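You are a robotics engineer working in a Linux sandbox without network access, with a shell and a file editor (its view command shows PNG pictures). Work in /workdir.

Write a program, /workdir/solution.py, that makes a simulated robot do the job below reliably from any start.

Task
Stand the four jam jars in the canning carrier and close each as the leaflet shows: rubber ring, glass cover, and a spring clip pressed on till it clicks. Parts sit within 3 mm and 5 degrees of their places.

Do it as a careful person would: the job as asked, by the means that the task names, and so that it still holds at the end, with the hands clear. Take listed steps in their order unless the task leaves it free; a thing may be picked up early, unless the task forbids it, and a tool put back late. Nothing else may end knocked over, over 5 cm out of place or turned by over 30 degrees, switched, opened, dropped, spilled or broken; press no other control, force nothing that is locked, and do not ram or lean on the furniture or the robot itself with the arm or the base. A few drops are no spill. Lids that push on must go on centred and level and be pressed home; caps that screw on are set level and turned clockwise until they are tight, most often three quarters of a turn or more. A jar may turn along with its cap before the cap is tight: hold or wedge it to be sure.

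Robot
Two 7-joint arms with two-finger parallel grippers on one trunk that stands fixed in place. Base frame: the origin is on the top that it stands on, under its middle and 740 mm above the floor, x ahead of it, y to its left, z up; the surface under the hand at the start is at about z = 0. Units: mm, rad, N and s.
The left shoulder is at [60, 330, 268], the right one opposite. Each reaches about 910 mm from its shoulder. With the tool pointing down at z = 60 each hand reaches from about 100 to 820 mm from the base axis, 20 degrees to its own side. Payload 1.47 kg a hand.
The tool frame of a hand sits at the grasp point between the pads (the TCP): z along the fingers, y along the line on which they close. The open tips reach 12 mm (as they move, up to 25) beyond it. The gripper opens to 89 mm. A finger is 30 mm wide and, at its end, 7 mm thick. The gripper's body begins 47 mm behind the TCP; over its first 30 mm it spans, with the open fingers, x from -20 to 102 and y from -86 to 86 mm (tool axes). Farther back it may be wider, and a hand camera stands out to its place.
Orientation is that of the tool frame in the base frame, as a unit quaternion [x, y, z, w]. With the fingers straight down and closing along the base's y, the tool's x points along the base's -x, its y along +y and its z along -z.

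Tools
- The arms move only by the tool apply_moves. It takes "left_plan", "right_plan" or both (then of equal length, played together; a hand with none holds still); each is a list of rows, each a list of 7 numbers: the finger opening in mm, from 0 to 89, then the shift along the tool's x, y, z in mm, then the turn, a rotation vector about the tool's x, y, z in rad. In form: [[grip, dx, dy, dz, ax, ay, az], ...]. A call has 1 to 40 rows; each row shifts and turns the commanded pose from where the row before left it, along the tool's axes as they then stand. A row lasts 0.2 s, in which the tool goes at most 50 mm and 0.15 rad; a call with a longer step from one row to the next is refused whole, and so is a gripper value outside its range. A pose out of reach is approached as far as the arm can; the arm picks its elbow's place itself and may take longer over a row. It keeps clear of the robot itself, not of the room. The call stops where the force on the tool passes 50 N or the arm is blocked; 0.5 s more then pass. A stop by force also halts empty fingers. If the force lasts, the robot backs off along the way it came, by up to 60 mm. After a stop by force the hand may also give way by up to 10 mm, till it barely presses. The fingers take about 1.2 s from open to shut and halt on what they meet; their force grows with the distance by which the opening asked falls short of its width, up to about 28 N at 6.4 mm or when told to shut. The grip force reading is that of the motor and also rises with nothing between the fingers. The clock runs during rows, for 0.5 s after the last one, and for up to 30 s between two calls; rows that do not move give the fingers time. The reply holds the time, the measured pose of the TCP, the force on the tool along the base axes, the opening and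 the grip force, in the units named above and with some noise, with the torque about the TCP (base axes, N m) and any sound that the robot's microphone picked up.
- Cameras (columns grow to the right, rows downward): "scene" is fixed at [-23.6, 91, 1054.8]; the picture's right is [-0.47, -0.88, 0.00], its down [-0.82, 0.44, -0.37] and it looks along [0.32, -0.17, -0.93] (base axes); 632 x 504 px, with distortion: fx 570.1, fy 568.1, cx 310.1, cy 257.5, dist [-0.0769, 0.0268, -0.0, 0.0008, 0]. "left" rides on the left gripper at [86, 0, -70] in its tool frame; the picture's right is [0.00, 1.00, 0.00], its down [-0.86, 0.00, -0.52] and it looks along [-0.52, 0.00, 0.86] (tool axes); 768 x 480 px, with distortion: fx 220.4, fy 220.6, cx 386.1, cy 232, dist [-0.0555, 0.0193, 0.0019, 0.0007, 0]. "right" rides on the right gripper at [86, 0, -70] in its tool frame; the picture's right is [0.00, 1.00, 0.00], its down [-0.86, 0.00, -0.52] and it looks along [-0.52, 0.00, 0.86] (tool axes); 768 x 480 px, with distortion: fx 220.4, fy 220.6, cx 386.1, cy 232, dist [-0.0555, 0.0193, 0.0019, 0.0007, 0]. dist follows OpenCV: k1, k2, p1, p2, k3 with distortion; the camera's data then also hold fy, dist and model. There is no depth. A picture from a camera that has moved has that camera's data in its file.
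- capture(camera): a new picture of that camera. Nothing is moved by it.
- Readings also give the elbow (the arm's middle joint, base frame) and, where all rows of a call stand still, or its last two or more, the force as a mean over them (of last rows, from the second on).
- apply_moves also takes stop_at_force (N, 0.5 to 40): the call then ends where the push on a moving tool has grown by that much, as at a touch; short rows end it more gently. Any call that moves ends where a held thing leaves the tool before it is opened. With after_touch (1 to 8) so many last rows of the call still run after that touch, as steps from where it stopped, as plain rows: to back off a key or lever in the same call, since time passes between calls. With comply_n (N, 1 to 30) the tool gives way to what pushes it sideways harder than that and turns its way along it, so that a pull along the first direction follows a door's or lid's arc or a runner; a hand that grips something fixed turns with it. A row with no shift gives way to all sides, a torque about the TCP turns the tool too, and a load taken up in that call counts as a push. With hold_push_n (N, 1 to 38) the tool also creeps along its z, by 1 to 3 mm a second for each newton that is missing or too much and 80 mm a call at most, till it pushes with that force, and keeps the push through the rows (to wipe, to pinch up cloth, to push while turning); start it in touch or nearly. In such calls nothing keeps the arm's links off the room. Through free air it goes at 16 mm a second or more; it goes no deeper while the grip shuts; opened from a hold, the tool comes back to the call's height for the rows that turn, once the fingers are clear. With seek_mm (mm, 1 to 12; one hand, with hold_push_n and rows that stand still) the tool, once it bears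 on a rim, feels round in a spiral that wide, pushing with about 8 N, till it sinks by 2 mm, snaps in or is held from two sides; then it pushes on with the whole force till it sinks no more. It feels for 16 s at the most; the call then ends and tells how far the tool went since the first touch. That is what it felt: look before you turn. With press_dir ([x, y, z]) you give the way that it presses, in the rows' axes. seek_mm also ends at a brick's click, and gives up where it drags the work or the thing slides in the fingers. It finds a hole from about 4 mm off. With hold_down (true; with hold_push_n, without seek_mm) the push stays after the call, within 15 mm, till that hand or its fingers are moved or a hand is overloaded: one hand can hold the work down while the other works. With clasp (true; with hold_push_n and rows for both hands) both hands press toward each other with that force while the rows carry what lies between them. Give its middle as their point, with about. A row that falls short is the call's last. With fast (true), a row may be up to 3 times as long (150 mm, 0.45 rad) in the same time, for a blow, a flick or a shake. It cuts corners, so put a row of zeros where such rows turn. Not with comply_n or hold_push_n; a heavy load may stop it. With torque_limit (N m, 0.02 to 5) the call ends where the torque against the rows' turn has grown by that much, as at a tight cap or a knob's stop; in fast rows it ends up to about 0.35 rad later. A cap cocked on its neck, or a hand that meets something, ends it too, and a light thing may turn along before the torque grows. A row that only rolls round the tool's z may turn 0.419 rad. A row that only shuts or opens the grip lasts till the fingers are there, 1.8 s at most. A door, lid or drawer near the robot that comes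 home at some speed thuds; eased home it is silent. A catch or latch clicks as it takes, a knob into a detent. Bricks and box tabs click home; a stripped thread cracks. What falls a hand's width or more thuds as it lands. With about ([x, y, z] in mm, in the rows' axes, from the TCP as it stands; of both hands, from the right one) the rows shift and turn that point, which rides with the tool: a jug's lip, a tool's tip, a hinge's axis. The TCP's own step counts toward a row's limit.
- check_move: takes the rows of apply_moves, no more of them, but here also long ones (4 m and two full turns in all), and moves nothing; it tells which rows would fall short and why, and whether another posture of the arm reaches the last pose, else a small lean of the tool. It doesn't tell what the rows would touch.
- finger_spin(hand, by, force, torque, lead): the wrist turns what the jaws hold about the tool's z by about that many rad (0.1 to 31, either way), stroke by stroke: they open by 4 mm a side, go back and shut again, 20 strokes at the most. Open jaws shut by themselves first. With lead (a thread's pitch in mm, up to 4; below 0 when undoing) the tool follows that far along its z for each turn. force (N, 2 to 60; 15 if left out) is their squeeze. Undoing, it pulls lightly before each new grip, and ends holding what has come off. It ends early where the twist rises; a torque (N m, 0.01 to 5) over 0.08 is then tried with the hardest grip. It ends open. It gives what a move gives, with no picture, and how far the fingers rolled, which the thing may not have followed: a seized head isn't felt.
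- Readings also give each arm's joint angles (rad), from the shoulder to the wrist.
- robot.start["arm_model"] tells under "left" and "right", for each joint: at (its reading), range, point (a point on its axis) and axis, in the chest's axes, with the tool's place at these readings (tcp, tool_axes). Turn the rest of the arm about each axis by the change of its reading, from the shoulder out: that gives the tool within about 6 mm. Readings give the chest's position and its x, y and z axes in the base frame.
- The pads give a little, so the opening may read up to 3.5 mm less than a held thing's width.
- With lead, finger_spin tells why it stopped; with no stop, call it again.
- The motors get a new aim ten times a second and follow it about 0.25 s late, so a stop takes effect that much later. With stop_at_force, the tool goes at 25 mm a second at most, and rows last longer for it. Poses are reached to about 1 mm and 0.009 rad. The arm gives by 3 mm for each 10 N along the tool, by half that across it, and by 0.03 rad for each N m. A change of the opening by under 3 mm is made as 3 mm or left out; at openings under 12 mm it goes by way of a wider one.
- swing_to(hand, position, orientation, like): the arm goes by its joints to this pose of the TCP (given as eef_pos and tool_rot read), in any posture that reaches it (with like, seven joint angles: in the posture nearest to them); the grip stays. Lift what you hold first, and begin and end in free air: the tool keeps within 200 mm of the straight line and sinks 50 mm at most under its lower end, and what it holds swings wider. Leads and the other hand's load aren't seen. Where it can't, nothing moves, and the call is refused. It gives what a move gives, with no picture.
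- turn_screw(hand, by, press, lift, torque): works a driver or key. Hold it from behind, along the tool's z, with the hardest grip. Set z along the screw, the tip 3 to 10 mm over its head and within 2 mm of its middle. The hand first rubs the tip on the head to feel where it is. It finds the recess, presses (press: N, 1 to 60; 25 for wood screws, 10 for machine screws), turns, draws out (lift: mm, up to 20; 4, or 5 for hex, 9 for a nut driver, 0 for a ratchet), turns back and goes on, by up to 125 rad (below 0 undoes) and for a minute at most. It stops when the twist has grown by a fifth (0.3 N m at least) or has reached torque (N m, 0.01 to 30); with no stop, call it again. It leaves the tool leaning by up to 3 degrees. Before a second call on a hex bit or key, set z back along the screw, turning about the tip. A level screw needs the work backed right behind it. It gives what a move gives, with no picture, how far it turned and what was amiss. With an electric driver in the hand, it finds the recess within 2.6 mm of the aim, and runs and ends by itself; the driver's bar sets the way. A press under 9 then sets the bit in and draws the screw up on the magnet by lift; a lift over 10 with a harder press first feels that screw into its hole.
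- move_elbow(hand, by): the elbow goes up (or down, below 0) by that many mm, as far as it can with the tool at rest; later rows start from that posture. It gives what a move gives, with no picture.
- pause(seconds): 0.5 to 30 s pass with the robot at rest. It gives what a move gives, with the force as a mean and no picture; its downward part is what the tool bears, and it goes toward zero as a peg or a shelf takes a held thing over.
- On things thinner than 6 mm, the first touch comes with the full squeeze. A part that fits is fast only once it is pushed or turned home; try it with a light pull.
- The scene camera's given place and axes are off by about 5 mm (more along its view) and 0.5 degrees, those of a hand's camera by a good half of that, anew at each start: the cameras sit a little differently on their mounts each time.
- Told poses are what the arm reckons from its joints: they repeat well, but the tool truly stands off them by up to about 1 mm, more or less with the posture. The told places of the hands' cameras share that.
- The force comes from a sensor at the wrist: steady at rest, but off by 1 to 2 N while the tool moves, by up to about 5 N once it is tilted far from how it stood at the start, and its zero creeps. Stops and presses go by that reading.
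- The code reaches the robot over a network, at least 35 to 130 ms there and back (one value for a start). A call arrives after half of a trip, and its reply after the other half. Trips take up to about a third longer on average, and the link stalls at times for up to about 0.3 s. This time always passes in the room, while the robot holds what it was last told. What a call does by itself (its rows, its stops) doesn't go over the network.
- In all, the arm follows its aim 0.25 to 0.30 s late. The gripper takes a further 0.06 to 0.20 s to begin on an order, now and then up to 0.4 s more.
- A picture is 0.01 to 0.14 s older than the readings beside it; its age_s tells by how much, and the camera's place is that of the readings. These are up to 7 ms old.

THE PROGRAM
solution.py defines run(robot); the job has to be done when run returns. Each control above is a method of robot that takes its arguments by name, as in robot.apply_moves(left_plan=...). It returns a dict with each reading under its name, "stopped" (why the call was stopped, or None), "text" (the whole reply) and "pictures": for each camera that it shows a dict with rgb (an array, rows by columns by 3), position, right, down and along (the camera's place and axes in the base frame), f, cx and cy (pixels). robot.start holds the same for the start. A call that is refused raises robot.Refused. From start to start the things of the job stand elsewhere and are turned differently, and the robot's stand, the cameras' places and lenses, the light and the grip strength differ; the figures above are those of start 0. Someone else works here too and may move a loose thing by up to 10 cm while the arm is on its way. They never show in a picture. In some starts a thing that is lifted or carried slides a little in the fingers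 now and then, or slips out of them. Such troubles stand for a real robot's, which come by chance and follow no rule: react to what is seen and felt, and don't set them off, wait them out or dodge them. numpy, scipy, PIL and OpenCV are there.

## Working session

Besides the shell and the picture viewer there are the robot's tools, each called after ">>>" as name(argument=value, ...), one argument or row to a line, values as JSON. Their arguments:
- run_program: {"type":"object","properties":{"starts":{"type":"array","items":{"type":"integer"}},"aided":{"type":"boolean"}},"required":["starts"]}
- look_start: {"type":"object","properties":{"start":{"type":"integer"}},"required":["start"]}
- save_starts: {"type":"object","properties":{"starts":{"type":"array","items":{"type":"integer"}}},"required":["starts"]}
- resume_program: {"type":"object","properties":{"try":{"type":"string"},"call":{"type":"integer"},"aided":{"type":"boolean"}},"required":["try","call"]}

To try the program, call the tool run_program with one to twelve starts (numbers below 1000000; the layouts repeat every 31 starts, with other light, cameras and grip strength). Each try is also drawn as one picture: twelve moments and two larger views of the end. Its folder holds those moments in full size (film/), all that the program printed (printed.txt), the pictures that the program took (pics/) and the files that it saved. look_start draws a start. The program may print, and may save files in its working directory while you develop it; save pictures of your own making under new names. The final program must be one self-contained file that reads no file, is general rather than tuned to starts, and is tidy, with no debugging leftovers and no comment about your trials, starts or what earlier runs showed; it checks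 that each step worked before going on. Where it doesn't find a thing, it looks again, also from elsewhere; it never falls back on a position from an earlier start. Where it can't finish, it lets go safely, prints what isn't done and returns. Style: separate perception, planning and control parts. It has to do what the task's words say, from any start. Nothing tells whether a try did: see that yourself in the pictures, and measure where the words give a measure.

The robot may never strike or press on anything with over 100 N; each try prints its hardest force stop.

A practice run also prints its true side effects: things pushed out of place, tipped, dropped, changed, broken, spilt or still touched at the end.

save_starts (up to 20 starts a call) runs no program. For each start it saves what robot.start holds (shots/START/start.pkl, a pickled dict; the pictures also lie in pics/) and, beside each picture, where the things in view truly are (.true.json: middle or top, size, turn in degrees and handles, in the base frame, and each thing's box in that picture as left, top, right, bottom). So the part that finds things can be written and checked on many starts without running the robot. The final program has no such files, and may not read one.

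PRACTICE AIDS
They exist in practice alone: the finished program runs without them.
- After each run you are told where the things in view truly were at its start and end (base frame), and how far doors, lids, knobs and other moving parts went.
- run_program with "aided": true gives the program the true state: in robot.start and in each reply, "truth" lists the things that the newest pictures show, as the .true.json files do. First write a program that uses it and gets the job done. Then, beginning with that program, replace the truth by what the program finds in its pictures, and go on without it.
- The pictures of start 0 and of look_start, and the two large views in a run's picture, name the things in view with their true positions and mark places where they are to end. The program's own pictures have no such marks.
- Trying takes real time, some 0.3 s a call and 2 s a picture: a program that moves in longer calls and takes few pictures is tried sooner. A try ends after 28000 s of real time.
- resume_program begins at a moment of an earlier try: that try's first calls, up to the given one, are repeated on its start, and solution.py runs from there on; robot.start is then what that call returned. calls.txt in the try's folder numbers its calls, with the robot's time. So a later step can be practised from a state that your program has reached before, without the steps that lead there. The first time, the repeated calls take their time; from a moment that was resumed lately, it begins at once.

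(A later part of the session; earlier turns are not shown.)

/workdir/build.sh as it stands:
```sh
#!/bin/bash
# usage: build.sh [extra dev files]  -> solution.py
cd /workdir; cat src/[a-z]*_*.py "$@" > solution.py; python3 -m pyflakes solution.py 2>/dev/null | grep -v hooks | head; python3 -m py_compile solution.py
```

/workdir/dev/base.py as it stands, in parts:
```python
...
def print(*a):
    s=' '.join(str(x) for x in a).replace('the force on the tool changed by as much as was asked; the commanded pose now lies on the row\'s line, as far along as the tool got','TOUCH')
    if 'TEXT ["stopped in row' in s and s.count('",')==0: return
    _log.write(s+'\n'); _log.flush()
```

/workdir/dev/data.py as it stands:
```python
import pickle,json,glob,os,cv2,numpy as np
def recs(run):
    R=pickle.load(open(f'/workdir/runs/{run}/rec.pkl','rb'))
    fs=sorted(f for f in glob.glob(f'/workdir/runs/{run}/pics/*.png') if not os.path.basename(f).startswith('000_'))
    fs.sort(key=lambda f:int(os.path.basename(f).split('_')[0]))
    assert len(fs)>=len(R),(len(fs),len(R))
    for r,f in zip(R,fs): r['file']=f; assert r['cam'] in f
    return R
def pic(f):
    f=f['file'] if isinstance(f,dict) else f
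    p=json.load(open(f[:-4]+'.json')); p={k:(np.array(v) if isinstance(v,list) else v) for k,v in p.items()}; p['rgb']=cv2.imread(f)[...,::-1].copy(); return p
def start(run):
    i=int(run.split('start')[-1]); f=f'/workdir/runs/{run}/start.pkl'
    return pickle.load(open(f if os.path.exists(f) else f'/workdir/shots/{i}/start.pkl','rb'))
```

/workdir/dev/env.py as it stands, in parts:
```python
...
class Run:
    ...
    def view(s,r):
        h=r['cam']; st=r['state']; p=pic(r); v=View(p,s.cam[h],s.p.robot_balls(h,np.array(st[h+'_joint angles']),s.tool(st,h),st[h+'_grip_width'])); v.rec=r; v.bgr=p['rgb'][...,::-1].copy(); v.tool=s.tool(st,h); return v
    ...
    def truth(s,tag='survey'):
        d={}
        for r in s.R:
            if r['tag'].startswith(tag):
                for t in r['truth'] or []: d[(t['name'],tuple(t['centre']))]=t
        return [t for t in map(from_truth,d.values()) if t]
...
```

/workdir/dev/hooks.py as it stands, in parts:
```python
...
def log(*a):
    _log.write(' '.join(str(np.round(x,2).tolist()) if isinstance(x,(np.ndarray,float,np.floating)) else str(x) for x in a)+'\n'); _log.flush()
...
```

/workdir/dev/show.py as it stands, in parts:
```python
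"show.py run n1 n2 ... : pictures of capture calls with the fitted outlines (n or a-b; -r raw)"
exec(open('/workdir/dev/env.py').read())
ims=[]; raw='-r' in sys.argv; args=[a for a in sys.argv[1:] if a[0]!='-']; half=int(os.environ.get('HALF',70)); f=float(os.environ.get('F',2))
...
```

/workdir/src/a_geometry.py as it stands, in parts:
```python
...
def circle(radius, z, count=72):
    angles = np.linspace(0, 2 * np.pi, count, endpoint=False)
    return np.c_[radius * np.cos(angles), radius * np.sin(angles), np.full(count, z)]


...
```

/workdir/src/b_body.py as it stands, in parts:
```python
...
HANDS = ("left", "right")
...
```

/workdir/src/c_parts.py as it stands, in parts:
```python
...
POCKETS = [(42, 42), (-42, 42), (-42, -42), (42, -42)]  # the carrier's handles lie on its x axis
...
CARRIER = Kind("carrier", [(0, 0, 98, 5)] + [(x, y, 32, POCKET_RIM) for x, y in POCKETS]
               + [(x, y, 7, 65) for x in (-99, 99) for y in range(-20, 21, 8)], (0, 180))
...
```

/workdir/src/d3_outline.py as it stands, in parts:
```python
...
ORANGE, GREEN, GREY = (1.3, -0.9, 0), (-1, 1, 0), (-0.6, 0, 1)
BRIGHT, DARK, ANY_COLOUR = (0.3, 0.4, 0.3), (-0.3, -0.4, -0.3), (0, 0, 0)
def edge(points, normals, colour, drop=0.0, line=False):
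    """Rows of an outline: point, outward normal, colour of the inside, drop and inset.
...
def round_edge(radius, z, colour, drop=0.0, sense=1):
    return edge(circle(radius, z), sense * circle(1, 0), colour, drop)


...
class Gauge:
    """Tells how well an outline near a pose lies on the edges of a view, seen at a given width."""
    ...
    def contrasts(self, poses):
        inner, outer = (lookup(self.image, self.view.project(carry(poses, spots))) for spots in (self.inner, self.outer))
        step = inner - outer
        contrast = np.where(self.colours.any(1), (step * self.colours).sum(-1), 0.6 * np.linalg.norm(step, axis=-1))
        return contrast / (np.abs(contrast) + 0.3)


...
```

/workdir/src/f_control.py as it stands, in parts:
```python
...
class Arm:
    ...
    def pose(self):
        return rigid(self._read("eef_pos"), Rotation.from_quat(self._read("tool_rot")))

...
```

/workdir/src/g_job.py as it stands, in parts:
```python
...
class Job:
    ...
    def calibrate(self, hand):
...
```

```bash
cd /workdir && ./build.sh dev/hooks.py dev/live.py; grep -n "note(" src/*.py
```

```text
(no output)
```

>>> run_program(
  starts=[0,1,2,3],
  aided=true,
)

```text
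start 0: the program ran to its end; ended at 730 s after 574 calls; force stops 0; side effects: lt cover is still touched; picture: runs/015_start0/film.png
truly, at the start (base frame, mm): canning carrier middle [243.0, -74.0, 33.0], turned -159.0 degrees; fresh jam jar middle [265.0, 118.0, 38.0], turned 5.0 degrees; rubber sealing ring middle [283.0, -255.0, 17.0], turned -89.0 degrees; glass cover middle [437.0, 281.0, 6.0], turned -44.0 degrees; fresh jam jar middle [274.0, 322.0, 38.0], turned -41.0 degrees; rubber sealing ring middle [280.0, -345.0, 17.0], turned -90.0 degrees; glass cover middle [427.0, 92.0, 6.0], turned 97.0 degrees; fresh jam jar middle [309.0, 222.0, 38.0], turned -119.0 degrees; rubber sealing ring middle [370.0, -255.0, 17.0], turned -90.0 degrees; glass cover middle [413.0, 176.0, 6.0], turned -179.0 degrees; fresh jam jar middle [511.0, -142.0, 38.0], turned 75.0 degrees; rubber sealing ring middle [370.0, -345.0, 17.0], turned -90.0 degrees; glass cover middle [445.0, -19.0, 6.0], turned -130.0 degrees; spring clip middle [232.0, -527.0, 7.0], turned 44.0 degrees; spring clip middle [168.0, -359.0, 7.0], turned -150.0 degrees; spring clip middle [508.0, -380.0, 7.0], turned 129.0 degrees
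truly, at the end (base frame, mm): canning carrier middle [243.0, -75.0, 33.0], turned -160.0 degrees; fresh jam jar middle [269.0, -21.0, 43.0], turned 11.0 degrees; rubber sealing ring middle [190.0, -55.0, 75.0], turned 21.0 degrees; glass cover middle [297.0, -99.0, 171.0], turned 32.0 degrees; fresh jam jar middle [300.0, -100.0, 43.0], turned -51.0 degrees; rubber sealing ring middle [271.0, -25.0, 75.0], turned 19.0 degrees; glass cover middle [219.0, -131.0, 82.0], turned 101.0 degrees; fresh jam jar middle [188.0, -51.0, 43.0], turned 156.0 degrees; rubber sealing ring middle [301.0, -104.0, 75.0], turned 21.0 degrees; glass cover middle [188.0, -50.0, 82.0], turned 80.0 degrees; fresh jam jar middle [219.0, -131.0, 43.0], turned 82.0 degrees; rubber sealing ring middle [221.0, -136.0, 75.0], turned 21.0 degrees; glass cover middle [269.0, -20.0, 82.0], turned -110.0 degrees; spring clip middle [232.0, -527.0, 7.0], turned 44.0 degrees; spring clip middle [168.0, -359.0, 7.0], turned -150.0 degrees; spring clip middle [508.0, -380.0, 7.0], turned 129.0 degrees
Not done: there is no room to put a cover down

start 1: the program ran to its end; ended at 367 s after 254 calls; force stops 0; side effects: lt seal is still touched; picture: runs/015_start1/film.png
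truly, at the start (base frame, mm): canning carrier middle [278.0, 40.0, 33.0], turned 117.0 degrees; fresh jam jar middle [273.0, 281.0, 38.0], turned 66.0 degrees; rubber sealing ring middle [280.0, -155.0, 17.0], turned -90.0 degrees; glass cover middle [91.0, 154.0, 6.0], turned 6.0 degrees; fresh jam jar middle [470.0, 51.0, 38.0], turned -61.0 degrees; rubber sealing ring middle [280.0, -245.0, 17.0], turned -90.0 degrees; glass cover middle [331.0, 452.0, 6.0], turned 69.0 degrees; fresh jam jar middle [487.0, 236.0, 38.0], turned 21.0 degrees; rubber sealing ring middle [370.0, -155.0, 17.0], turned -90.0 degrees; glass cover middle [372.0, 250.0, 6.0], turned -17.0 degrees; fresh jam jar middle [523.0, 383.0, 38.0], turned -23.0 degrees; rubber sealing ring middle [370.0, -245.0, 17.0], turned -90.0 degrees; glass cover middle [196.0, 421.0, 6.0], turned -50.0 degrees; spring clip middle [429.0, -374.0, 7.0], turned -61.0 degrees; spring clip middle [313.0, -415.0, 7.0], turned -133.0 degrees; spring clip middle [177.0, -196.0, 7.0], turned -35.0 degrees
truly, at the end (base frame, mm): canning carrier middle [278.0, 40.0, 33.0], turned 117.0 degrees; fresh jam jar middle [220.0, 58.0, 43.0], turned 63.0 degrees; rubber sealing ring middle [257.0, -20.0, 75.0], turned -62.0 degrees; glass cover middle [91.0, 154.0, 6.0], turned 6.0 degrees; fresh jam jar middle [298.0, 97.0, 43.0], turned -78.0 degrees; rubber sealing ring middle [333.0, 19.0, 75.0], turned -62.0 degrees; glass cover middle [331.0, 452.0, 6.0], turned 69.0 degrees; fresh jam jar middle [337.0, 21.0, 43.0], turned -11.0 degrees; rubber sealing ring middle [216.0, 56.0, 169.0], turned -62.0 degrees; glass cover middle [372.0, 250.0, 6.0], turned -17.0 degrees; fresh jam jar middle [260.0, -18.0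, 43.0], turned -42.0 degrees; rubber sealing ring middle [294.0, 94.0, 75.0], turned -62.0 degrees; glass cover middle [196.0, 421.0, 6.0], turned -50.0 degrees; spring clip middle [429.0, -374.0, 7.0], turned -61.0 degrees; spring clip middle [313.0, -415.0, 7.0], turned -133.0 degrees; spring clip middle [177.0, -196.0, 7.0], turned -35.0 degrees
Not done: there is no room to put a ring down

start 2: the program ran to its end; ended at 417 s after 284 calls; force stops 0; side effects: lt cover is still touched; picture: runs/015_start2/film.png
truly, at the start (base frame, mm): canning carrier middle [284.0, 26.0, 33.0], turned -147.0 degrees; fresh jam jar middle [209.0, 423.0, 38.0], turned 106.0 degrees; rubber sealing ring middle [287.0, -170.0, 17.0], turned -91.0 degrees; glass cover middle [499.0, 180.0, 6.0], turned 43.0 degrees; fresh jam jar middle [482.0, 346.0, 38.0], turned 169.0 degrees; rubber sealing ring middle [281.0, -244.0, 17.0], turned -89.0 degrees; glass cover middle [282.0, 529.0, 6.0], turned -80.0 degrees; fresh jam jar middle [370.0, 253.0, 38.0], turned 62.0 degrees; rubber sealing ring middle [370.0, -155.0, 17.0], turned -90.0 degrees; glass cover middle [192.0, 253.0, 6.0], turned -173.0 degrees; fresh jam jar middle [348.0, 347.0, 38.0], turned 36.0 degrees; rubber sealing ring middle [369.0, -240.0, 17.0], turned -92.0 degrees; glass cover middle [505.0, 71.0, 6.0], turned -32.0 degrees; spring clip middle [579.0, -169.0, 7.0], turned 19.0 degrees; spring clip middle [460.0, -397.0, 7.0], turned 176.0 degrees; spring clip middle [490.0, -37.0, 7.0], turned 87.0 degrees
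truly, at the end (base frame, mm): canning carrier middle [284.0, 26.0, 33.0], turned -147.0 degrees; fresh jam jar middle [344.0, 13.0, 43.0], turned -158.0 degrees; rubber sealing ring middle [341.0, 16.0, 75.0], turned -147.0 degrees; glass cover middle [499.0, 180.0, 6.0], turned 43.0 degrees; fresh jam jar middle [297.0, 85.0, 43.0], turned 143.0 degrees; rubber sealing ring middle [223.0, 42.0, 75.0], turned -147.0 degrees; glass cover middle [282.0, 529.0, 6.0], turned -80.0 degrees; fresh jam jar middle [273.0, -34.0, 43.0], turned 65.0 degrees; rubber sealing ring middle [270.0, -30.0, 75.0], turned -144.0 degrees; glass cover middle [192.0, 253.0, 6.0], turned -173.0 degrees; fresh jam jar middle [226.0, 37.0, 43.0], turned -66.0 degrees; rubber sealing ring middle [294.0, 89.0, 75.0], turned -147.0 degrees; glass cover middle [159.0, -118.0, 69.0], turned -80.0 degrees; spring clip middle [579.0, -169.0, 7.0], turned 19.0 degrees; spring clip middle [460.0, -397.0, 7.0], turned 176.0 degrees; spring clip middle [490.0, -37.0, 7.0], turned 87.0 degrees
Not done: a cover did not go home in its place

start 3: the program ran to its end; ended at 323 s after 227 calls; force stops 0; side effects: lt seal is still touched; picture: runs/015_start3/film.png
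truly, at the start (base frame, mm): canning carrier middle [330.0, 50.0, 33.0], turned -90.0 degrees; fresh jam jar middle [173.0, 511.0, 38.0], turned -122.0 degrees; rubber sealing ring middle [284.0, -157.0, 17.0], turned -93.0 degrees; glass cover middle [161.0, 116.0, 6.0], turned -25.0 degrees; fresh jam jar middle [478.0, 419.0, 38.0], turned -28.0 degrees; rubber sealing ring middle [280.0, -245.0, 17.0], turned -90.0 degrees; glass cover middle [296.0, 306.0, 6.0], turned -32.0 degrees; fresh jam jar middle [403.0, 265.0, 38.0], turned 23.0 degrees; rubber sealing ring middle [370.0, -155.0, 17.0], turned -90.0 degrees; glass cover middle [522.0, 65.0, 6.0], turned 144.0 degrees; fresh jam jar middle [516.0, 266.0, 38.0], turned 178.0 degrees; rubber sealing ring middle [370.0, -245.0, 17.0], turned -90.0 degrees; glass cover middle [235.0, 391.0, 6.0], turned -84.0 degrees; spring clip middle [389.0, -410.0, 7.0], turned -64.0 degrees; spring clip middle [534.0, -267.0, 7.0], turned -96.0 degrees; spring clip middle [231.0, -382.0, 7.0], turned -177.0 degrees
truly, at the end (base frame, mm): canning carrier middle [330.0, 50.0, 33.0], turned -90.0 degrees; fresh jam jar middle [374.0, 7.0, 43.0], turned 132.0 degrees; rubber sealing ring middle [370.0, 94.0, 75.0], turned -91.0 degrees; glass cover middle [161.0, 116.0, 6.0], turned -25.0 degrees; fresh jam jar middle [288.0, 7.0, 43.0], turned -104.0 degrees; rubber sealing ring middle [284.0, 93.0, 168.0], turned -90.0 degrees; glass cover middle [296.0, 306.0, 6.0], turned -32.0 degrees; fresh jam jar middle [375.0, 93.0, 43.0], turned 8.0 degrees; rubber sealing ring middle [368.0, 7.0, 75.0], turned -91.0 degrees; glass cover middle [522.0, 65.0, 6.0], turned 144.0 degrees; fresh jam jar middle [288.0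, 93.0, 43.0], turned 58.0 degrees; rubber sealing ring middle [370.0, -245.0, 17.0], turned -90.0 degrees; glass cover middle [235.0, 391.0, 6.0], turned -84.0 degrees; spring clip middle [389.0, -410.0, 7.0], turned -64.0 degrees; spring clip middle [534.0, -267.0, 7.0], turned -96.0 degrees; spring clip middle [231.0, -382.0, 7.0], turned -177.0 degrees
Not done: there is no room to put a ring down
```

```bash
cd /workdir; for s in 0 1 2 3; do echo "== $s"; grep -n "MOVE\|TROUBLE\|PLACED\|HIGH\|ASKEW\|ABSENT\|END" runs/015_start$s/log.txt | sed -E 's/ +/ /g; s/, /,/g; s/\.0//g; s/cost.*//' | cut -c1-90 | awk '{printf "%s | ", $0} /PLACED|TROUBLE/{print ""}'; echo; done
```

```text
== 0
65:MOVE left jar [266,119,0] -> seat [267,-19,5] tilt 0 w 54  | 101:HIGH jar 16.2 | 118:HIGH jar 15.5 | 135:HIGH jar -0.2 | 141:PLACED jar [-0.4,0] 0 | 
142:MOVE left jar [509,-142,0] -> seat [220,-128,5] tilt 0 w 54  | 178:HIGH jar -0.4 | 184:PLACED jar [-1.1,-0.7] 0 | 
185:MOVE left jar [310,222,0] -> seat [189,-50,5] tilt 0 w 54  | 220:HIGH jar 0.6 | 226:PLACED jar [0.3,-0] 0 | 
227:MOVE right jar [274,322,0] -> seat [296,-99,5] tilt 0 w 54  | 269:HIGH jar 0.5 | 275:PLACED jar [-0,1.1] 0 | 
276:MOVE right ring [287,-255,15] -> seat [188,-50,73] tilt 8 w 10  | 312:HIGH ring -0.3 | 318:PLACED ring [0.4,-0.3] 1.33 | 
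319:MOVE right ring [284,-345,15] -> seat [270,-20,73] tilt 20 w 10  | 357:HIGH ring 0.2 | 363:PLACED ring [-0.5,-0.3] 0 | 
364:MOVE right ring [374,-345,15] -> seat [220,-129,73] tilt 8 w 10  | 401:HIGH ring 0.1 | 407:PLACED ring [-0.5,0.3] -0.22 | 
408:MOVE right ring [374,-255,15] -> seat [298,-100,73] tilt 8 w 10  | 444:HIGH ring 0.5 | 450:PLACED ring [-0.1,-0.6] 0 | 
451:MOVE right cover [412,177,0] -> seat [188,-51,76] tilt 0 w 55  | 457:TROUBLE Trouble a cover is not where it was seen | 
468:ABSENT cover | 510:MOVE left cover [363,248,0] -> seat [188,-51,76] tilt 0 w 55  | 546:HIGH cover 2.14 | 552:PLACED cover [-0.8,0.6] 0 | 
553:MOVE left cover [444,-18,0] -> seat [269,-20,76] tilt 0 w 55  | 589:HIGH cover 1.7 | 595:PLACED cover [-1,-1.4] 0 | 
596:MOVE left cover [427,93,0] -> seat [219,-132,76] tilt 0 w 55  | 632:HIGH cover 1.85 | 638:PLACED cover [-0.6,-1.4] 0 | 
639:MOVE left cover [437,282,0] -> seat [298,-100,76] tilt 0 w 55  | 675:HIGH cover 1.72 | 681:ABSENT cover | 682:TROUBLE Trouble a cover is not in its place | 
692:ABSENT cover | 734:MOVE right cover [385,-90,0] -> seat [298,-98,76] tilt 0 w 55  | 771:HIGH cover 6.35 | 788:HIGH cover 6.15 | 805:HIGH cover 6.35 | 808:TROUBLE Trouble a cover did not go home in its place | 
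820:HIGH cover 3.35 | 830:HIGH cover 2.15 | 841:ABSENT cover | 883:MOVE left cover [441,-106,0] -> seat [299,-101,76] tilt 0 w 55  | 919:HIGH cover 6.6 | 936:HIGH cover 6.7 | 953:HIGH cover 7 | 956:TROUBLE Trouble a cover did not go home in its place | 
959:TROUBLE Trouble there is no room to put a cover down | 
960:END cpu 653 | 
== 1
65:MOVE left jar [485,236,0] -> seat [334,22,5] tilt 0 w 54  | 100:HIGH jar -0 | 106:PLACED jar [-1.3,0.2] 0 | 
107:MOVE left jar [470,52,0] -> seat [297,95,5] tilt 0 w 54  | 142:HIGH jar 0 | 148:PLACED jar [-0.2,0.1] 0 | 
149:MOVE left jar [521,383,0] -> seat [261,-17,5] tilt 0 w 54  | 185:HIGH jar -0.8 | 191:PLACED jar [-0.5,0.9] 0 | 
192:MOVE right jar [273,281,0] -> seat [222,57,5] tilt 0 w 54  | 231:HIGH jar 0.2 | 237:PLACED jar [0.3,-0.1] 0 | 
238:MOVE right ring [287,-246,15] -> seat [337,20,73] tilt 8 w 10  | 274:HIGH ring 2.2 | 280:PLACED ring [-0.9,-0.3] 0.67 | 
281:MOVE right ring [377,-246,15] -> seat [297,96,73] tilt 20 w 10  | 318:HIGH ring 0.3 | 324:PLACED ring [-1.4,-0.2] 0.44 | 
325:MOVE right ring [287,-156,15] -> seat [260,-19,73] tilt 8 w 10  | 362:HIGH ring 2.1 | 368:PLACED ring [0.5,0.9] 0.89 | 
369:MOVE right ring [377,-156,15] -> seat [222,60,73] tilt 8 w 10  | 405:HIGH ring 4.23 | 422:HIGH ring 4.73 | 439:HIGH ring 4.23 | 442:TROUBLE Trouble a ring did not go home in its place | 
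445:TROUBLE Trouble there is no room to put a ring down | 
446:END cpu 32.38 | 
== 2
64:MOVE left jar [483,346,0] -> seat [296,85,5] tilt 0 w 54  | 99:HIGH jar 0.4 | 105:PLACED jar [0.7,0.2] 0 | 
106:MOVE left jar [370,253,0] -> seat [273,-31,5] tilt 0 w 54  | 141:HIGH jar 0.1 | 147:PLACED jar [-0.9,-0.4] 0 | 
148:MOVE left jar [349,348,0] -> seat [227,38,5] tilt 0 w 54  | 184:HIGH jar 0.4 | 190:PLACED jar [-0.4,-0.5] 0 | 
191:MOVE left jar [210,423,0] -> seat [341,13,5] tilt 15 w 54  | 228:HIGH jar 1 | 234:PLACED jar [-0.2,-1] 0 | 
235:MOVE left ring [291,-170,15] -> seat [344,14,73] tilt 8 w 10  | 271:HIGH ring 1.1 | 277:PLACED ring [-0.4,0] -1.11 | 
278:MOVE left ring [375,-154,15] -> seat [273,-33,73] tilt 8 w 10  | 313:HIGH ring 0.8 | 319:PLACED ring [-1.1,0.1] -0.67 | 
320:MOVE left ring [285,-244,15] -> seat [225,38,73] tilt 8 w 10  | 356:HIGH ring 2.6 | 373:HIGH ring 2.4 | 379:PLACED ring [-1.5,-0] -1.11 | 
380:MOVE left ring [373,-240,15] -> seat [297,86,73] tilt 8 w 10  | 418:HIGH ring 2.3 | 424:PLACED ring [0.2,0.1] -0.89 | 
425:MOVE left cover [504,73,0] -> seat [273,-32,76] tilt 0 w 55  | 461:HIGH cover 2.58 | 468:TROUBLE Trouble the ring is not where it was seen | 
480:HIGH cover 3.58 | 490:HIGH cover 38 | 500:HIGH cover 3.38 | 503:TROUBLE Trouble a cover did not go home in its place | 
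504:END cpu 36.52 | 
== 3
64:MOVE left jar [478,418,0] -> seat [288,8,5] tilt 0 w 54  | 99:HIGH jar 0.1 | 105:PLACED jar [-0.7,-0.3] 0 | 
106:MOVE left jar [403,265,0] -> seat [371,91,5] tilt 0 w 54  | 141:HIGH jar 0.3 | 147:PLACED jar [-0.5,-0.3] 0 | 
148:MOVE left jar [516,266,0] -> seat [291,93,5] tilt 0 w 54  | 183:HIGH jar -0.1 | 189:PLACED jar [-0.9,-0.2] 0 | 
190:MOVE left jar [173,511,0] -> seat [370,8,5] tilt 15 w 54  | 228:HIGH jar 1 | 234:PLACED jar [0.4,0.2] 0 | 
235:MOVE left ring [289,-158,15] -> seat [375,93,73] tilt 8 w 10  | 270:HIGH ring 0.7 | 276:PLACED ring [-0.7,-0.4] -1.11 | 
277:MOVE left ring [375,-155,15] -> seat [373,9,73] tilt 20 w 10  | 313:HIGH ring -0.1 | 319:PLACED ring [-0.3,0.2] -0.44 | 
320:MOVE left ring [285,-246,15] -> seat [287,93,73] tilt 8 w 10  | 356:HIGH ring 5.9 | 373:HIGH ring 5.7 | 390:HIGH ring 5.7 | 393:TROUBLE Trouble a ring did not go home in its place | 
396:TROUBLE Trouble there is no room to put a ring down | 
397:END cpu 31.53 | 
```

```bash
cd /workdir && cat > lg <<'E'
#!/bin/bash
# lg run from to : compact log
sed -n "$2,$3p" /workdir/runs/$1/log.txt | sed -E 's/ q \[.*\]//; s/ t [0-9.]+ [0-9]+//; s/, /,/g; s/  +/ /g; s/apply/a/; s/capture (left|right) (work|survey)/cap/; s/STOP stopped in row ([0-9]+).*/STOP\1/; s/-0\.0([],])/0\1/g; s/\.0([], ])/\1/g; s/ w ([0-9.]+) [0-9.]+/ w\1/' | awk '/^ aim/{printf " %s", $0; next} {printf "\n%s", $0} END{print ""}' | cut -c1-${4:-130}
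E
./lg 015_start0 76 136; ./lg 015_start3 326 360
```

```text
  aim [-0.1,0.7,-0.2] 0.12
71 cap
 see jar s 0.54 d [-1.5,0.6,0] [0,0] err [0.2,0.6,-0.5]
72 a l [265.9,117.8,64.1] F [0,-0.4,0.4] w53.6 
73 a l [266,117.8,169] F [-0.2,-0.2,-2.8] w53.6   aim [0.2,0.7,-0.1] 0.12
74 cap
 hand jar s 0.55 d [0,0.1,-0.3] [0,0] err [-0.7,0.7,0.1]
 tip jar s 0.55 d [0,0.1,-0.3] [0,0] err [-0.7,0.7,0.1]
75 swing l [267.3,-18.3,174] F [-0.3,0,-2.9] w53.6 dq 0.04 
76 a l [267.5,-19.8,174.4] F [-0.1,0,-2.8] w53.6 
77 cap
 hand jar s 0.56 d [0,0.4,-0.3] [0,0] err [-1,1.2,-0.8]
 tip jar s 0.57 d [0,0.4,-0.2] [0.3,0] err [-0.8,1.1,-0.7]
 see carrier s 0.33 d [1.4,-0.5,0] [0,0] err [1.5,0.6,-0.5] yaw -0
78 a l [269.1,-21,103.6] F [-0.2,0,-2.8] w53.6   aim [-0.4,-0.6,-1.1] 0.19
79 cap
 hand jar s 0.61 d [0,0.1,0.7] [0,0] err [-0.3,1.1,0.1]
 tip jar s 0.62 d [0.5,0.1,0.9] [-0.3,0] err [-0.1,0.9,0.3]
 see carrier s 0.29 d [0.2,0.1,0] [0,-0.1] err [1.6,0.7,-0.5] yaw -0
80 a l [269.4,-21.2,98.5] F [-0.1,0,-2.9] w53.6   aim [-0.2,-0.9,-0.5] 0.23
81 a l [269.3,-20.6,85] F [-0.1,0,-2.8] w53.6 STOP9
82 a l [269.5,-20.8,85.2] F [-0.2,0,-2.7] w53.6 STOP2
HIGH jar 16.2
83 a l [269.8,-20.5,173.8] F [-0.1,-0.2,-2.9] w53.6   aim [0.3,0.3,-0.3] 0.0
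84 cap
 hand jar s 0.57 d [0,-0.2,-0.7] [0,0] err [-0.7,1.4,-0.4]
 tip jar s 0.58 d [0.7,-0.3,-0.3] [0,0] err [-0.3,0.9,0]
 see carrier s 0.33 d [0,-0.4,0] [0,0] err [1.8,0.4,-0.5] yaw -0
85 a l [269.9,-21.2,103.2] F [-0.2,0.1,-2.7] w53.6   aim [0,-0.6,-1.5] 0.23
86 cap
 hand jar s 0.61 d [0,0.2,0.4] [0,0] err [-0.5,0.9,-0.6]
 tip jar s 0.62 d [1,0.3,0.8] [-0.3,0] err [0.2,0.4,-0.2]
 see carrier s 0.28 d [0.3,-0.1,0] [0,0] err [2.1,0.4,-0.5] yaw -0
87 a l [270,-21.1,98.3] F [-0.3,0.1,-2.7] w53.6   aim [-0.1,-0.4,-1] 0.22
88 a l [269.5,-20.9,84.8] F [0,0,-2.8] w53.6 STOP10
89 a l [269.5,-20.9,84.8] F [0,0,-2.8] w53.6 STOP2
HIGH jar 15.5
90 a l [269.7,-21,174.1] F [0,0,-3.1] w53.6   aim [0.2,-0.1,0] 0.47
91 cap
 hand jar s 0.57 d [0,-0.2,-0.2] [0,0] err [-1,1,-0.9]
 tip jar s 0.58 d [1.2,-0.1,0.3] [-0.3,0] err [-0.2,0.4,-0.4]
 see carrier s 0.32 d [-0.2,-0.3,0] [0,-0.1] err [2,0,-0.5] yaw -0
92 a l [269.8,-21.1,103.6] F [-0.1,0.1,-2.8] w53.6   aim [-0.4,-0.2,-0.9] 0.46
93 cap
 hand jar s 0.61 d [0,0,0.1] [0,0] err [-0.9,0.9,-0.3]
 tip jar s 0.61 d [-0.1,0.1,0.3] [0.5,0] err [-0.6,0.8,-0.1]
 see carrier s 0.29 d [0.1,0.3,0] [0,0] err [2,0.3,-0.5] yaw -0
94 a l [270,-21,98.9] F [-0.2,0,-2.7] w53.6   aim [-0.2,-0.4,-0.5] 0.46
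95 a l [269.7,-20.7,83.9] F [-0.2,0,-2.9] w53.6 STOP10
96 a l [269.6,-20.6,69.2] F [-0.2,-0.1,-2.9] w53.6 STOP10
HIGH jar -0.2
97 a l [269.6,-20.6,69.2] F [-0.1,-0.1,-0.3] w78 

197 a l [243.7,-244.9,50.9] F [-0.5,0.3,0] w19.9   aim [0,-0.3,0] 0.35
198 cap
 see ring s 0.57 d [0.2,-0.1,0] [0,-0.2] err [0.4,0.3,-0.5] yaw -0
199 a l [243.9,-245,38.4] F [-0.6,-0.1,0.1] w19.9   aim [0,-0.5,0] 0.36
200 cap
 see ring s 0.59 d [-0.1,-0.1,0] [0,0] err [0.3,0.2,-0.5] yaw -0
201 a l [244,-244.9,38.5] F [-0.6,0,0.1] w10.1 
202 a l [243.6,-244.1,93] F [-0.6,-0.1,-0.2] w10.1   aim [-0.3,0.4,-0.4] 0.35
203 cap
 hand ring s 0.43 d [0,0,0.2] [0,0] err [-0.2,-0.3,0.1] yaw -0
 tip ring s 0.45 d [1,0,1.2] [-2,0] err [0.8,-0.3,1] yaw -0
204 swing l [246.7,93.5,150.7] F [-0.7,-0.3,-0.3] w10.1 dq 0.02 
205 a l [246.8,93,150.8] F [-0.4,-0.2,-0.3] w10.1 
206 cap
 hand ring s 0.35 d [0,-0.1,0.4] [0,0] err [0.1,-0.4,0.4] yaw 1
 tip ring s 0.39 d [0.3,0,0.2] [2.9,0] err [0.5,-0.3,0.4] yaw 1
 see jar s 0.5 d [-0.1,0.2,0] [0,0] err [-0.5,-0.2,-0.5]
207 a l [247.7,93.4,115.6] F [-0.6,0.1,-0.2] w10.1   aim [0.5,0.2,-0.3] 0.18
208 cap
 hand ring s 0.38 d [0,0.5,0.1] [0,0] err [-0.1,0.4,0.2] yaw 0
 tip ring s 0.4 d [0.2,0.4,0] [1.3,0] err [0.2,0.3,0.2] yaw 0
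 see jar s 0.55 d [-0.1,0.4,0] [0,0] err [-0.4,-0.6,-0.5]
209 a l [247.8,92.5,111] F [-0.6,0,0] w10.1   aim [0.5,0.2,0.2] 0.1
210 a l [247.8,92.3,101.8] F [-1,0.3,0] w10.1 STOP7
211 a l [247.8,92.3,101.7] F [-1.1,0.2,0.3] w10.1 STOP3
HIGH ring 5.9
212 a l [247.2,92.6,151.2] F [-0.5,0.2,-0.2] w10.1   aim [-0.6,0.3,-0.2] 0.11
213 cap
 hand ring s 0.36 d [0,0,-0.2] [0,0] err [-0.5,0.6,-0.3] yaw -1 tilt 1
```

```bash
cd /workdir && cat > dev/t_rim.py <<'E'
exec(open('/workdir/dev/env.py').read())
# rim and plate geometry from the calibration views
for a in ('015_start0','015_start1','015_start2','015_start3'):
    r=Run(a); T=[t for t in r.truth() if t.kind is CARRIER][0]
    for h in HANDS:
        vs=[r.view(x) for x in r.R[12:18] if x['cam']==h]
        P=calibrate(vs,T.pose)
        if P is None: print(a,h,'none'); continue
        def sc(o,w=0.7): return np.hstack([Gauge(v,o,P,w).contrasts(P[None]) for v in vs]).mean()
        rims=lambda R,z: np.vstack([edge(circle(R,z)+(x,y,0),s*circle(1,0),BRIGHT,line=True) for x,y in POCKETS for s in (1,-1)])
        b=max((sc(rims(R,z)),R,z) for R in np.arange(29,32,0.5) for z in np.arange(24,31,1.))
        c=max((sc(round_edge(R,z,GREY,drop=z)),R,z) for R in np.arange(96,100,0.5) for z in (4,5,6))
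        print(a,h,(P[:2,3]-T.pose[:2,3]).round(1),'rim',np.round(b,2),'plate',np.round(c,2),'corr',r.cam[h].correction[:3,3].round(1))
E
python3 dev/t_rim.py; HALF=170 F=2.1 python3 dev/show.py 015_start0 77 79
```

```text
015_start0 left [-0.   0.5] rim [ 0.38 30.5  27.  ] plate [ 0.38 97.5   6.  ] corr [-2.1 -1.9  5.9]
015_start0 right [-0.6 -0.7] rim [ 0.32 30.5  27.  ] plate [ 0.34 97.5   6.  ] corr [ 1.8  0.2 -3.7]
015_start1 left [-0.4 -0.1] rim [ 0.27 30.5  27.  ] plate [ 0.32 97.5   6.  ] corr [-1.8 -1.5  3.6]
015_start1 right [ 1.3 -0.3] rim [ 0.23 30.5  28.  ] plate [ 0.3 97.5  6. ] corr [-0.5  0.4  0.7]
015_start2 left [-0.2  0.9] rim [ 0.29 30.5  27.  ] plate [ 0.34 97.5   6.  ] corr [ 0.3 -2.1  2.6]
015_start2 right [-1.   0.6] rim [ 0.32 30.5  28.  ] plate [ 0.35 97.5   6.  ] corr [-2.4  2.9 -0.7]
015_start3 left [-0.2  0.4] rim [ 0.37 30.5  28.  ] plate [ 0.35 97.5   6.  ] corr [-2.7 -0.8  4.3]
015_start3 right [-0.5 -0.2] rim [ 0.31 30.5  27.  ] plate [ 0.33 97.5   6.  ] corr [ 2.4 -0.6  5.8]
```

View /workdir/view/a.png

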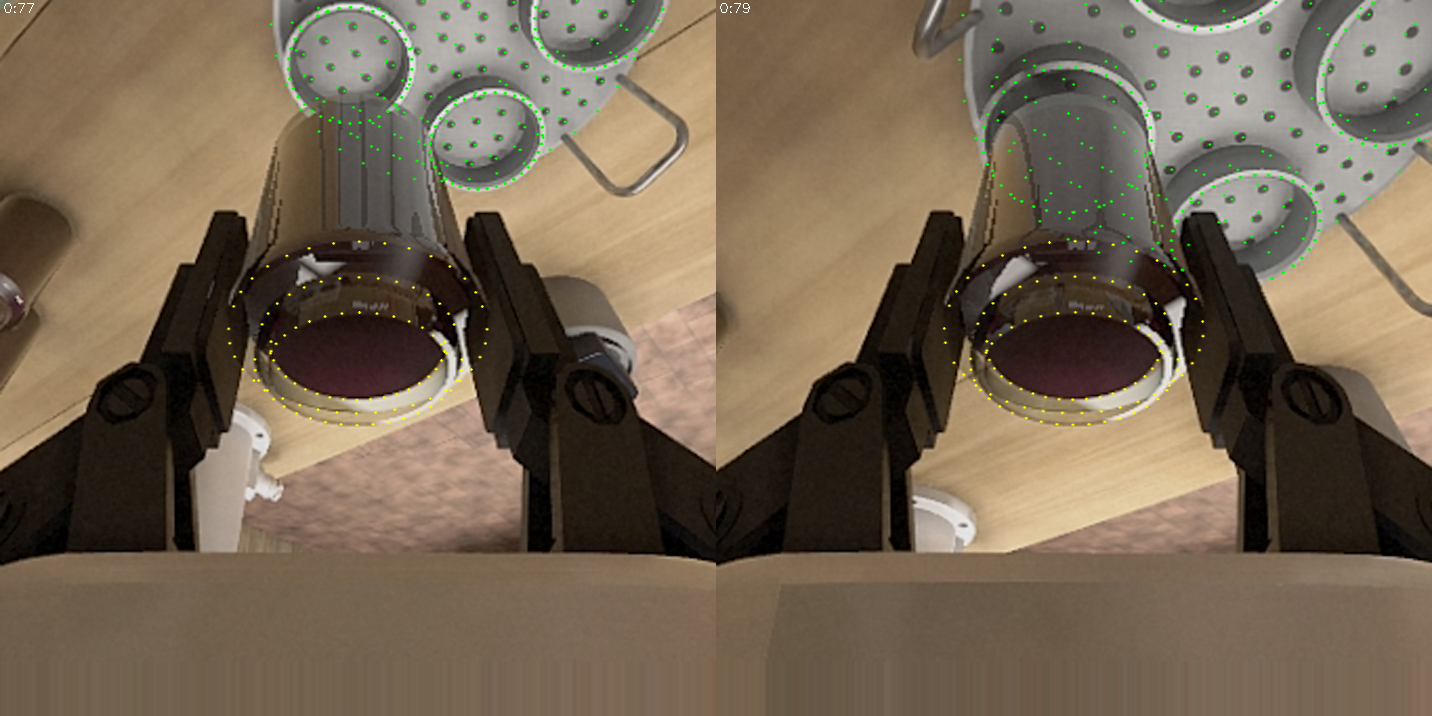

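```bash
cd /workdir && sed -n 208,212p runs/015_start3/calls.txt | cut -c1-400; ./lg 015_start1 262 280; ./lg 015_start1 392 406; ./lg 015_start2 346 375;  ./lg 015_start2 440 503
```

```text
208 299.5 s capture
209 300.7 s apply_moves
210 302.6 s apply_moves
211 303.7 s apply_moves
212 305.1 s apply_moves

 tip ring s 0.36 d [-1.1,0.2,-3.6] [0.2,0] err [1,0.3,-2.1] yaw -1
 see jar s 0.47 d [-1.4,1.2,0] [0,0] err [1.3,0,-0.5]
167 a r [302.1,0.6,116.4] F [0.1,0.1,0.1] w9.9   aim [0.3,-0.7,-0.3] 0.28
168 cap
 hand ring s 0.44 d [0,-0.2,2.8] [0,0] err [2.1,0.2,1.9] yaw -1
 tip ring s 0.45 d [0.8,-0.3,4] [-1.3,0] err [2.8,0.5,3] yaw -1
 see jar s 0.52 d [-0.5,-0.6,0] [0,0] err [1.5,0.8,-0.5]
169 a r [302.1,2.1,108.8] F [0,0.3,0.1] w9.9   aim [0.2,-0.2,-0.1] 0.28
170 a r [302.2,2.1,96.1] F [-0.7,0.1,1.1] w9.9 STOP8
171 a r [302.3,2.2,96.1] F [-0.5,0.2,0.7] w9.9 STOP2
HIGH ring 2.2
172 a r [302.3,2.1,96.1] F [0,0.3,0.1] w20 
173 a r [301.8,2,150.8] F [0.1,0.2,0.1] w20   aim [-0.5,-0.2,-0.3] 0.0
174 cap
 see ring s 0.48 d [-0.9,-0.3,0] [0,0.7] err [1.3,-0.8,-0.5] yaw -0
PLACED ring [-0.9,-0.3] 0.67

 hand ring s 0.26 d [0,-0.1,1.5] [0,0] err [1.1,-0.4,1] yaw -1
 tip ring s 0.32 d [1.8,-0.6,3.4] [0.4,0] err [3,0,2.9] yaw -1
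 see jar s 0.45 d [0,0.3,0] [0,0] err [1.7,-0.7,-0.5]
234 a r [183.5,39.9,112.4] F [-0.3,0.1,0.3] w9.9   aim [-0.1,-0.5,-0.3] 0.13
235 cap
 hand ring s 0.37 d [0,0.2,0.6] [0,0] err [3,1.1,3.8] yaw -1
 tip ring s 0.38 d [-0.3,0.2,0.5] [-1.3,0] err [2.7,1,3.6] yaw -1
 see jar s 0.55 d [-0.3,0,0] [0,0] err [2,-0.5,-0.5]
236 a r [184.5,40.2,107.2] F [-0.1,0.3,0.6] w9.9   aim [0.5,-0.1,0.1] 0.17
237 a r [184.8,40.3,96.3] F [-0.3,-0.3,1.1] w9.9 STOP8
238 a r [184.7,40.3,96.3] F [-0.5,-0.1,0.9] w9.9 STOP3
HIGH ring 4.23
239 a r [184.3,40,152.1] F [0.1,0.1,0.2] w9.9 

207 a l [203.5,72.3,114.4] F [0,-0.2,0.3] w9.9   aim [0.1,-0.1,0.1] 0.19
208 cap
 hand ring s 0.44 d [0,0.2,0.8] [0,0] err [0.7,-0.4,2.3] yaw 2
 tip ring s 0.44 d [-0.5,0.1,-0.1] [1.3,0] err [0.3,0,1.5] yaw 2
 see jar s 0.55 d [-0.3,0.7,0] [0,0] err [-0.8,0.6,-0.5]
209 a l [203,71.8,108.5] F [-0.4,0.1,0.1] w9.9   aim [0.2,0.2,0] 0.19
210 a l [203.2,71.5,96.1] F [-0.7,0.2,0.9] w9.9 STOP8
211 a l [203.3,71.3,96.1] F [-0.6,-0.1,0.7] w9.9 STOP2
HIGH ring 2.6
212 a l [203,72.1,151.7] F [0.2,-0.4,-0.3] w9.9   aim [-0.3,0.8,0.3] 0.0
213 cap
 hand ring s 0.43 d [0,-0.2,-0.7] [0,0] err [0,0.3,1.9] yaw 1
 tip ring s 0.41 d [0.2,-0.3,-1.3] [-2.2,0] err [0,0.1,1.1] yaw 1
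 see jar s 0.5 d [0.4,-0.5,0] [0,0] err [-0.6,1.2,-0.5]
214 a l [202.7,73.2,113.9] F [-0.1,0,0.3] w9.9   aim [-0.4,0.9,-0.3] 0.25
215 cap
 hand ring s 0.44 d [0,0.3,0.5] [0,0] err [0.1,-0.4,1.8] yaw 1
 tip ring s 0.45 d [-0.3,0.3,-0.2] [0.9,0] err [0,-0.2,1.1] yaw 1
 see jar s 0.55 d [-0.5,-0.2,0] [0,0] err [-0.2,0.9,-0.5]
216 a l [202.9,72.6,108.8] F [-0.1,0,-0.2] w9.9   aim [-0.4,0.7,0.1] 0.25
217 a l [203.4,72.3,96.1] F [-0.3,0.2,0.6] w9.9 STOP8
218 a l [203.3,72.4,96.1] F [-0.3,0.1,0.6] w9.9 STOP2
HIGH ring 2.4
219 a l [203.3,72.3,96.1] F [-0.2,-0.1,0.4] w20 
220 a l [203.1,72.4,151.4] F [-0.3,-0.2,0] w20 

255 a l [504.4,72.3,84.9] F [-0.3,0.3,-0.5] w54.8   aim [-0.8,0,0.4] 0.19
256 cap
 hand cover s 0.3 d [0,0.8,0] [0,0] err [0.3,0.7,-0.3]
 tip cover s 0.32 d [1.7,0.9,-0.8] [8.5,0] err [2.6,-0.5,-1.2]
257 swing l [272,-31.8,160.8] F [-0.3,0,-0.5] w54.8 dq 0.03 
258 a l [272.4,-31.8,160.7] F [-0.3,-0.1,-0.5] w54.8 
259 cap
 hand cover s 0.31 d [0,-0.1,-1.8] [0,0] err [-1.9,0.8,-1.3] tilt 1
 tip cover s 0.34 d [3.1,0,-1.8] [8.1,0] err [2,0.1,-1.4] tilt 1
 see ring s 0.45 d [1.2,0.7,0] [0,0] err [0.7,0.8,-0.5] yaw -0
260 a l [273.2,-32.4,120.2] F [0,-0.1,-0.4] w54.8   aim [0,0.7,0.2] 0.17
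261 cap
 hand cover s 0.29 d [0,0,0] [0,0] err [-1.1,1.2,-1.8] tilt 1
 tip cover s 0.41 d [2.6,0,-0.5] [9.4,0] err [2.4,0.5,-2.4] tilt 1
 see ring s 0.47 d [-0.2,-0.6,0] [0,0.2] err [0.1,0.7,-0.5] yaw 0
262 a l [265.2,-31.9,114.2] F [-0.2,1.1,-0.4] w54.8   aim [-0.5,0,-0.4] 0.16
263 a l [265.8,-31.8,105.5] F [0,0.5,0.2] w54.8 STOP7
264 a l [265.6,-31.8,105.2] F [-0.4,0.7,-0.1] w54.8 STOP3
HIGH cover 2.58
265 a l [265.1,-31.8,160.5] F [-0.2,0.7,-0.9] w54.8   aim [-0.5,0,0] 0.11
266 cap
 hand cover s 0.4 d [0,0.1,-1] [0,0] err [1.7,0.5,-2.1] tilt 10
 tip cover s 0.43 d [0.4,0.3,0] [1.3,0] err [2.3,0.6,-1.1] tilt 10
 see ring s 0.03 d [-2.7,0,0] [0,-0.2] err [-0.4,1.9,-55.5] yaw -2 tilt 5
TROUBLE Trouble the ring is not where it was seen
267 a l [265.6,-31.4,190.6] F [-0.2,0.8,-0.8] w54.8   aim [0,0.4,0.6] 0.11
268 swing l [157.3,-112.8,86.9] F [0,0.3,-0.7] w54.8 dq 0.05 
269 a l [157.3,-112.8,87.3] F [0.1,0.4,-0.7] w54.8 
270 cap
 hand cover s 0.34 d [0,-0.2,2] [0,0] err [0.8,-2.1,-0.3] tilt 10
 tip cover s 0.35 d [-0.1,-0.3,1.8] [-0.6,0] err [0.7,-1.9,-0.5] tilt 10
271 a l [157.6,-112.6,34.4] F [0,0.4,-0.9] w54.8   aim [0.1,0.2,0.8] 0.3
272 a l [157.3,-112.2,29.5] F [-0.2,0.3,0.2] w54.8 STOP5
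273 a l [157.3,-112.3,29.2] F [-0.2,0.3,-0.8] w54.8 STOP2
HIGH cover 3.58
274 a l [157.2,-112.4,88.4] F [-0.4,0.2,-0.9] w54.8   aim [-0.1,-0.1,0.8] 0.0
275 cap
 hand cover s 0.35 d [0,0.1,0] [0,0] err [0.8,-1.6,-0.2] tilt 9
 tip cover s 0.35 d [0.1,0.1,0.1] [-0.2,0] err [0.8,-1.7,-0.1] tilt 9
276 a l [157.3,-113.1,33.5] F [-0.2,0.1,-1] w54.8   aim [-0.1,-0.3,-0.1] 0.33
277 a l [157.3,-113.1,29.1] F [0.2,0,-0.2] w54.8 STOP4
278 a l [157.3,-113,28.7] F [-0.3,0.4,-0.9] w54.8 STOP3
HIGH cover 3.08
279 a l [156.9,-111.7,87.6] F [-0.2,0.5,-0.8] w54.8   aim [-0.4,1.3,0] 0.44
280 cap
 hand cover s 0.34 d [0,-0.3,0.4] [0,0] err [1.3,-1.9,0.4] tilt 8
 tip cover s 0.34 d [-0.2,-0.3,0.2] [0.8,0] err [1.2,-1.8,0.2] tilt 8
281 a l [157,-112.6,33.3] F [0,0.4,-1] w54.8   aim [-0.6,0.2,0.1] 0.54
282 a l [157.2,-112.7,28.9] F [-0.3,0.7,0.2] w54.8 STOP5
283 a l [157.2,-112.7,28.6] F [-0.2,0.4,-0.8] w54.8 STOP3
HIGH cover 3.38
284 a l [157.2,-112.3,87.5] F [0.1,0.4,-0.7] w54.8   aim [0,0.4,-0.1] 0.0
TROUBLE Trouble a cover did not go home in its place
```

```bash
cd /workdir && grep -n "capture" runs/015_start0/log.txt | awk -F: '$1>530 && $1<700' | awk '{print $1}' | cut -d: -f2 | tr '\n' ' '; HALF=85 F=2.1 python3 dev/show.py 015_start1 166 168 233 235 015_start2 254 256 259 261 
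```

```text
323 325 331 335 337 339 342 345 347 353 357 359 361 364 367 369 375 379 381 383 386 389 391 397 401 404 408 411 
```

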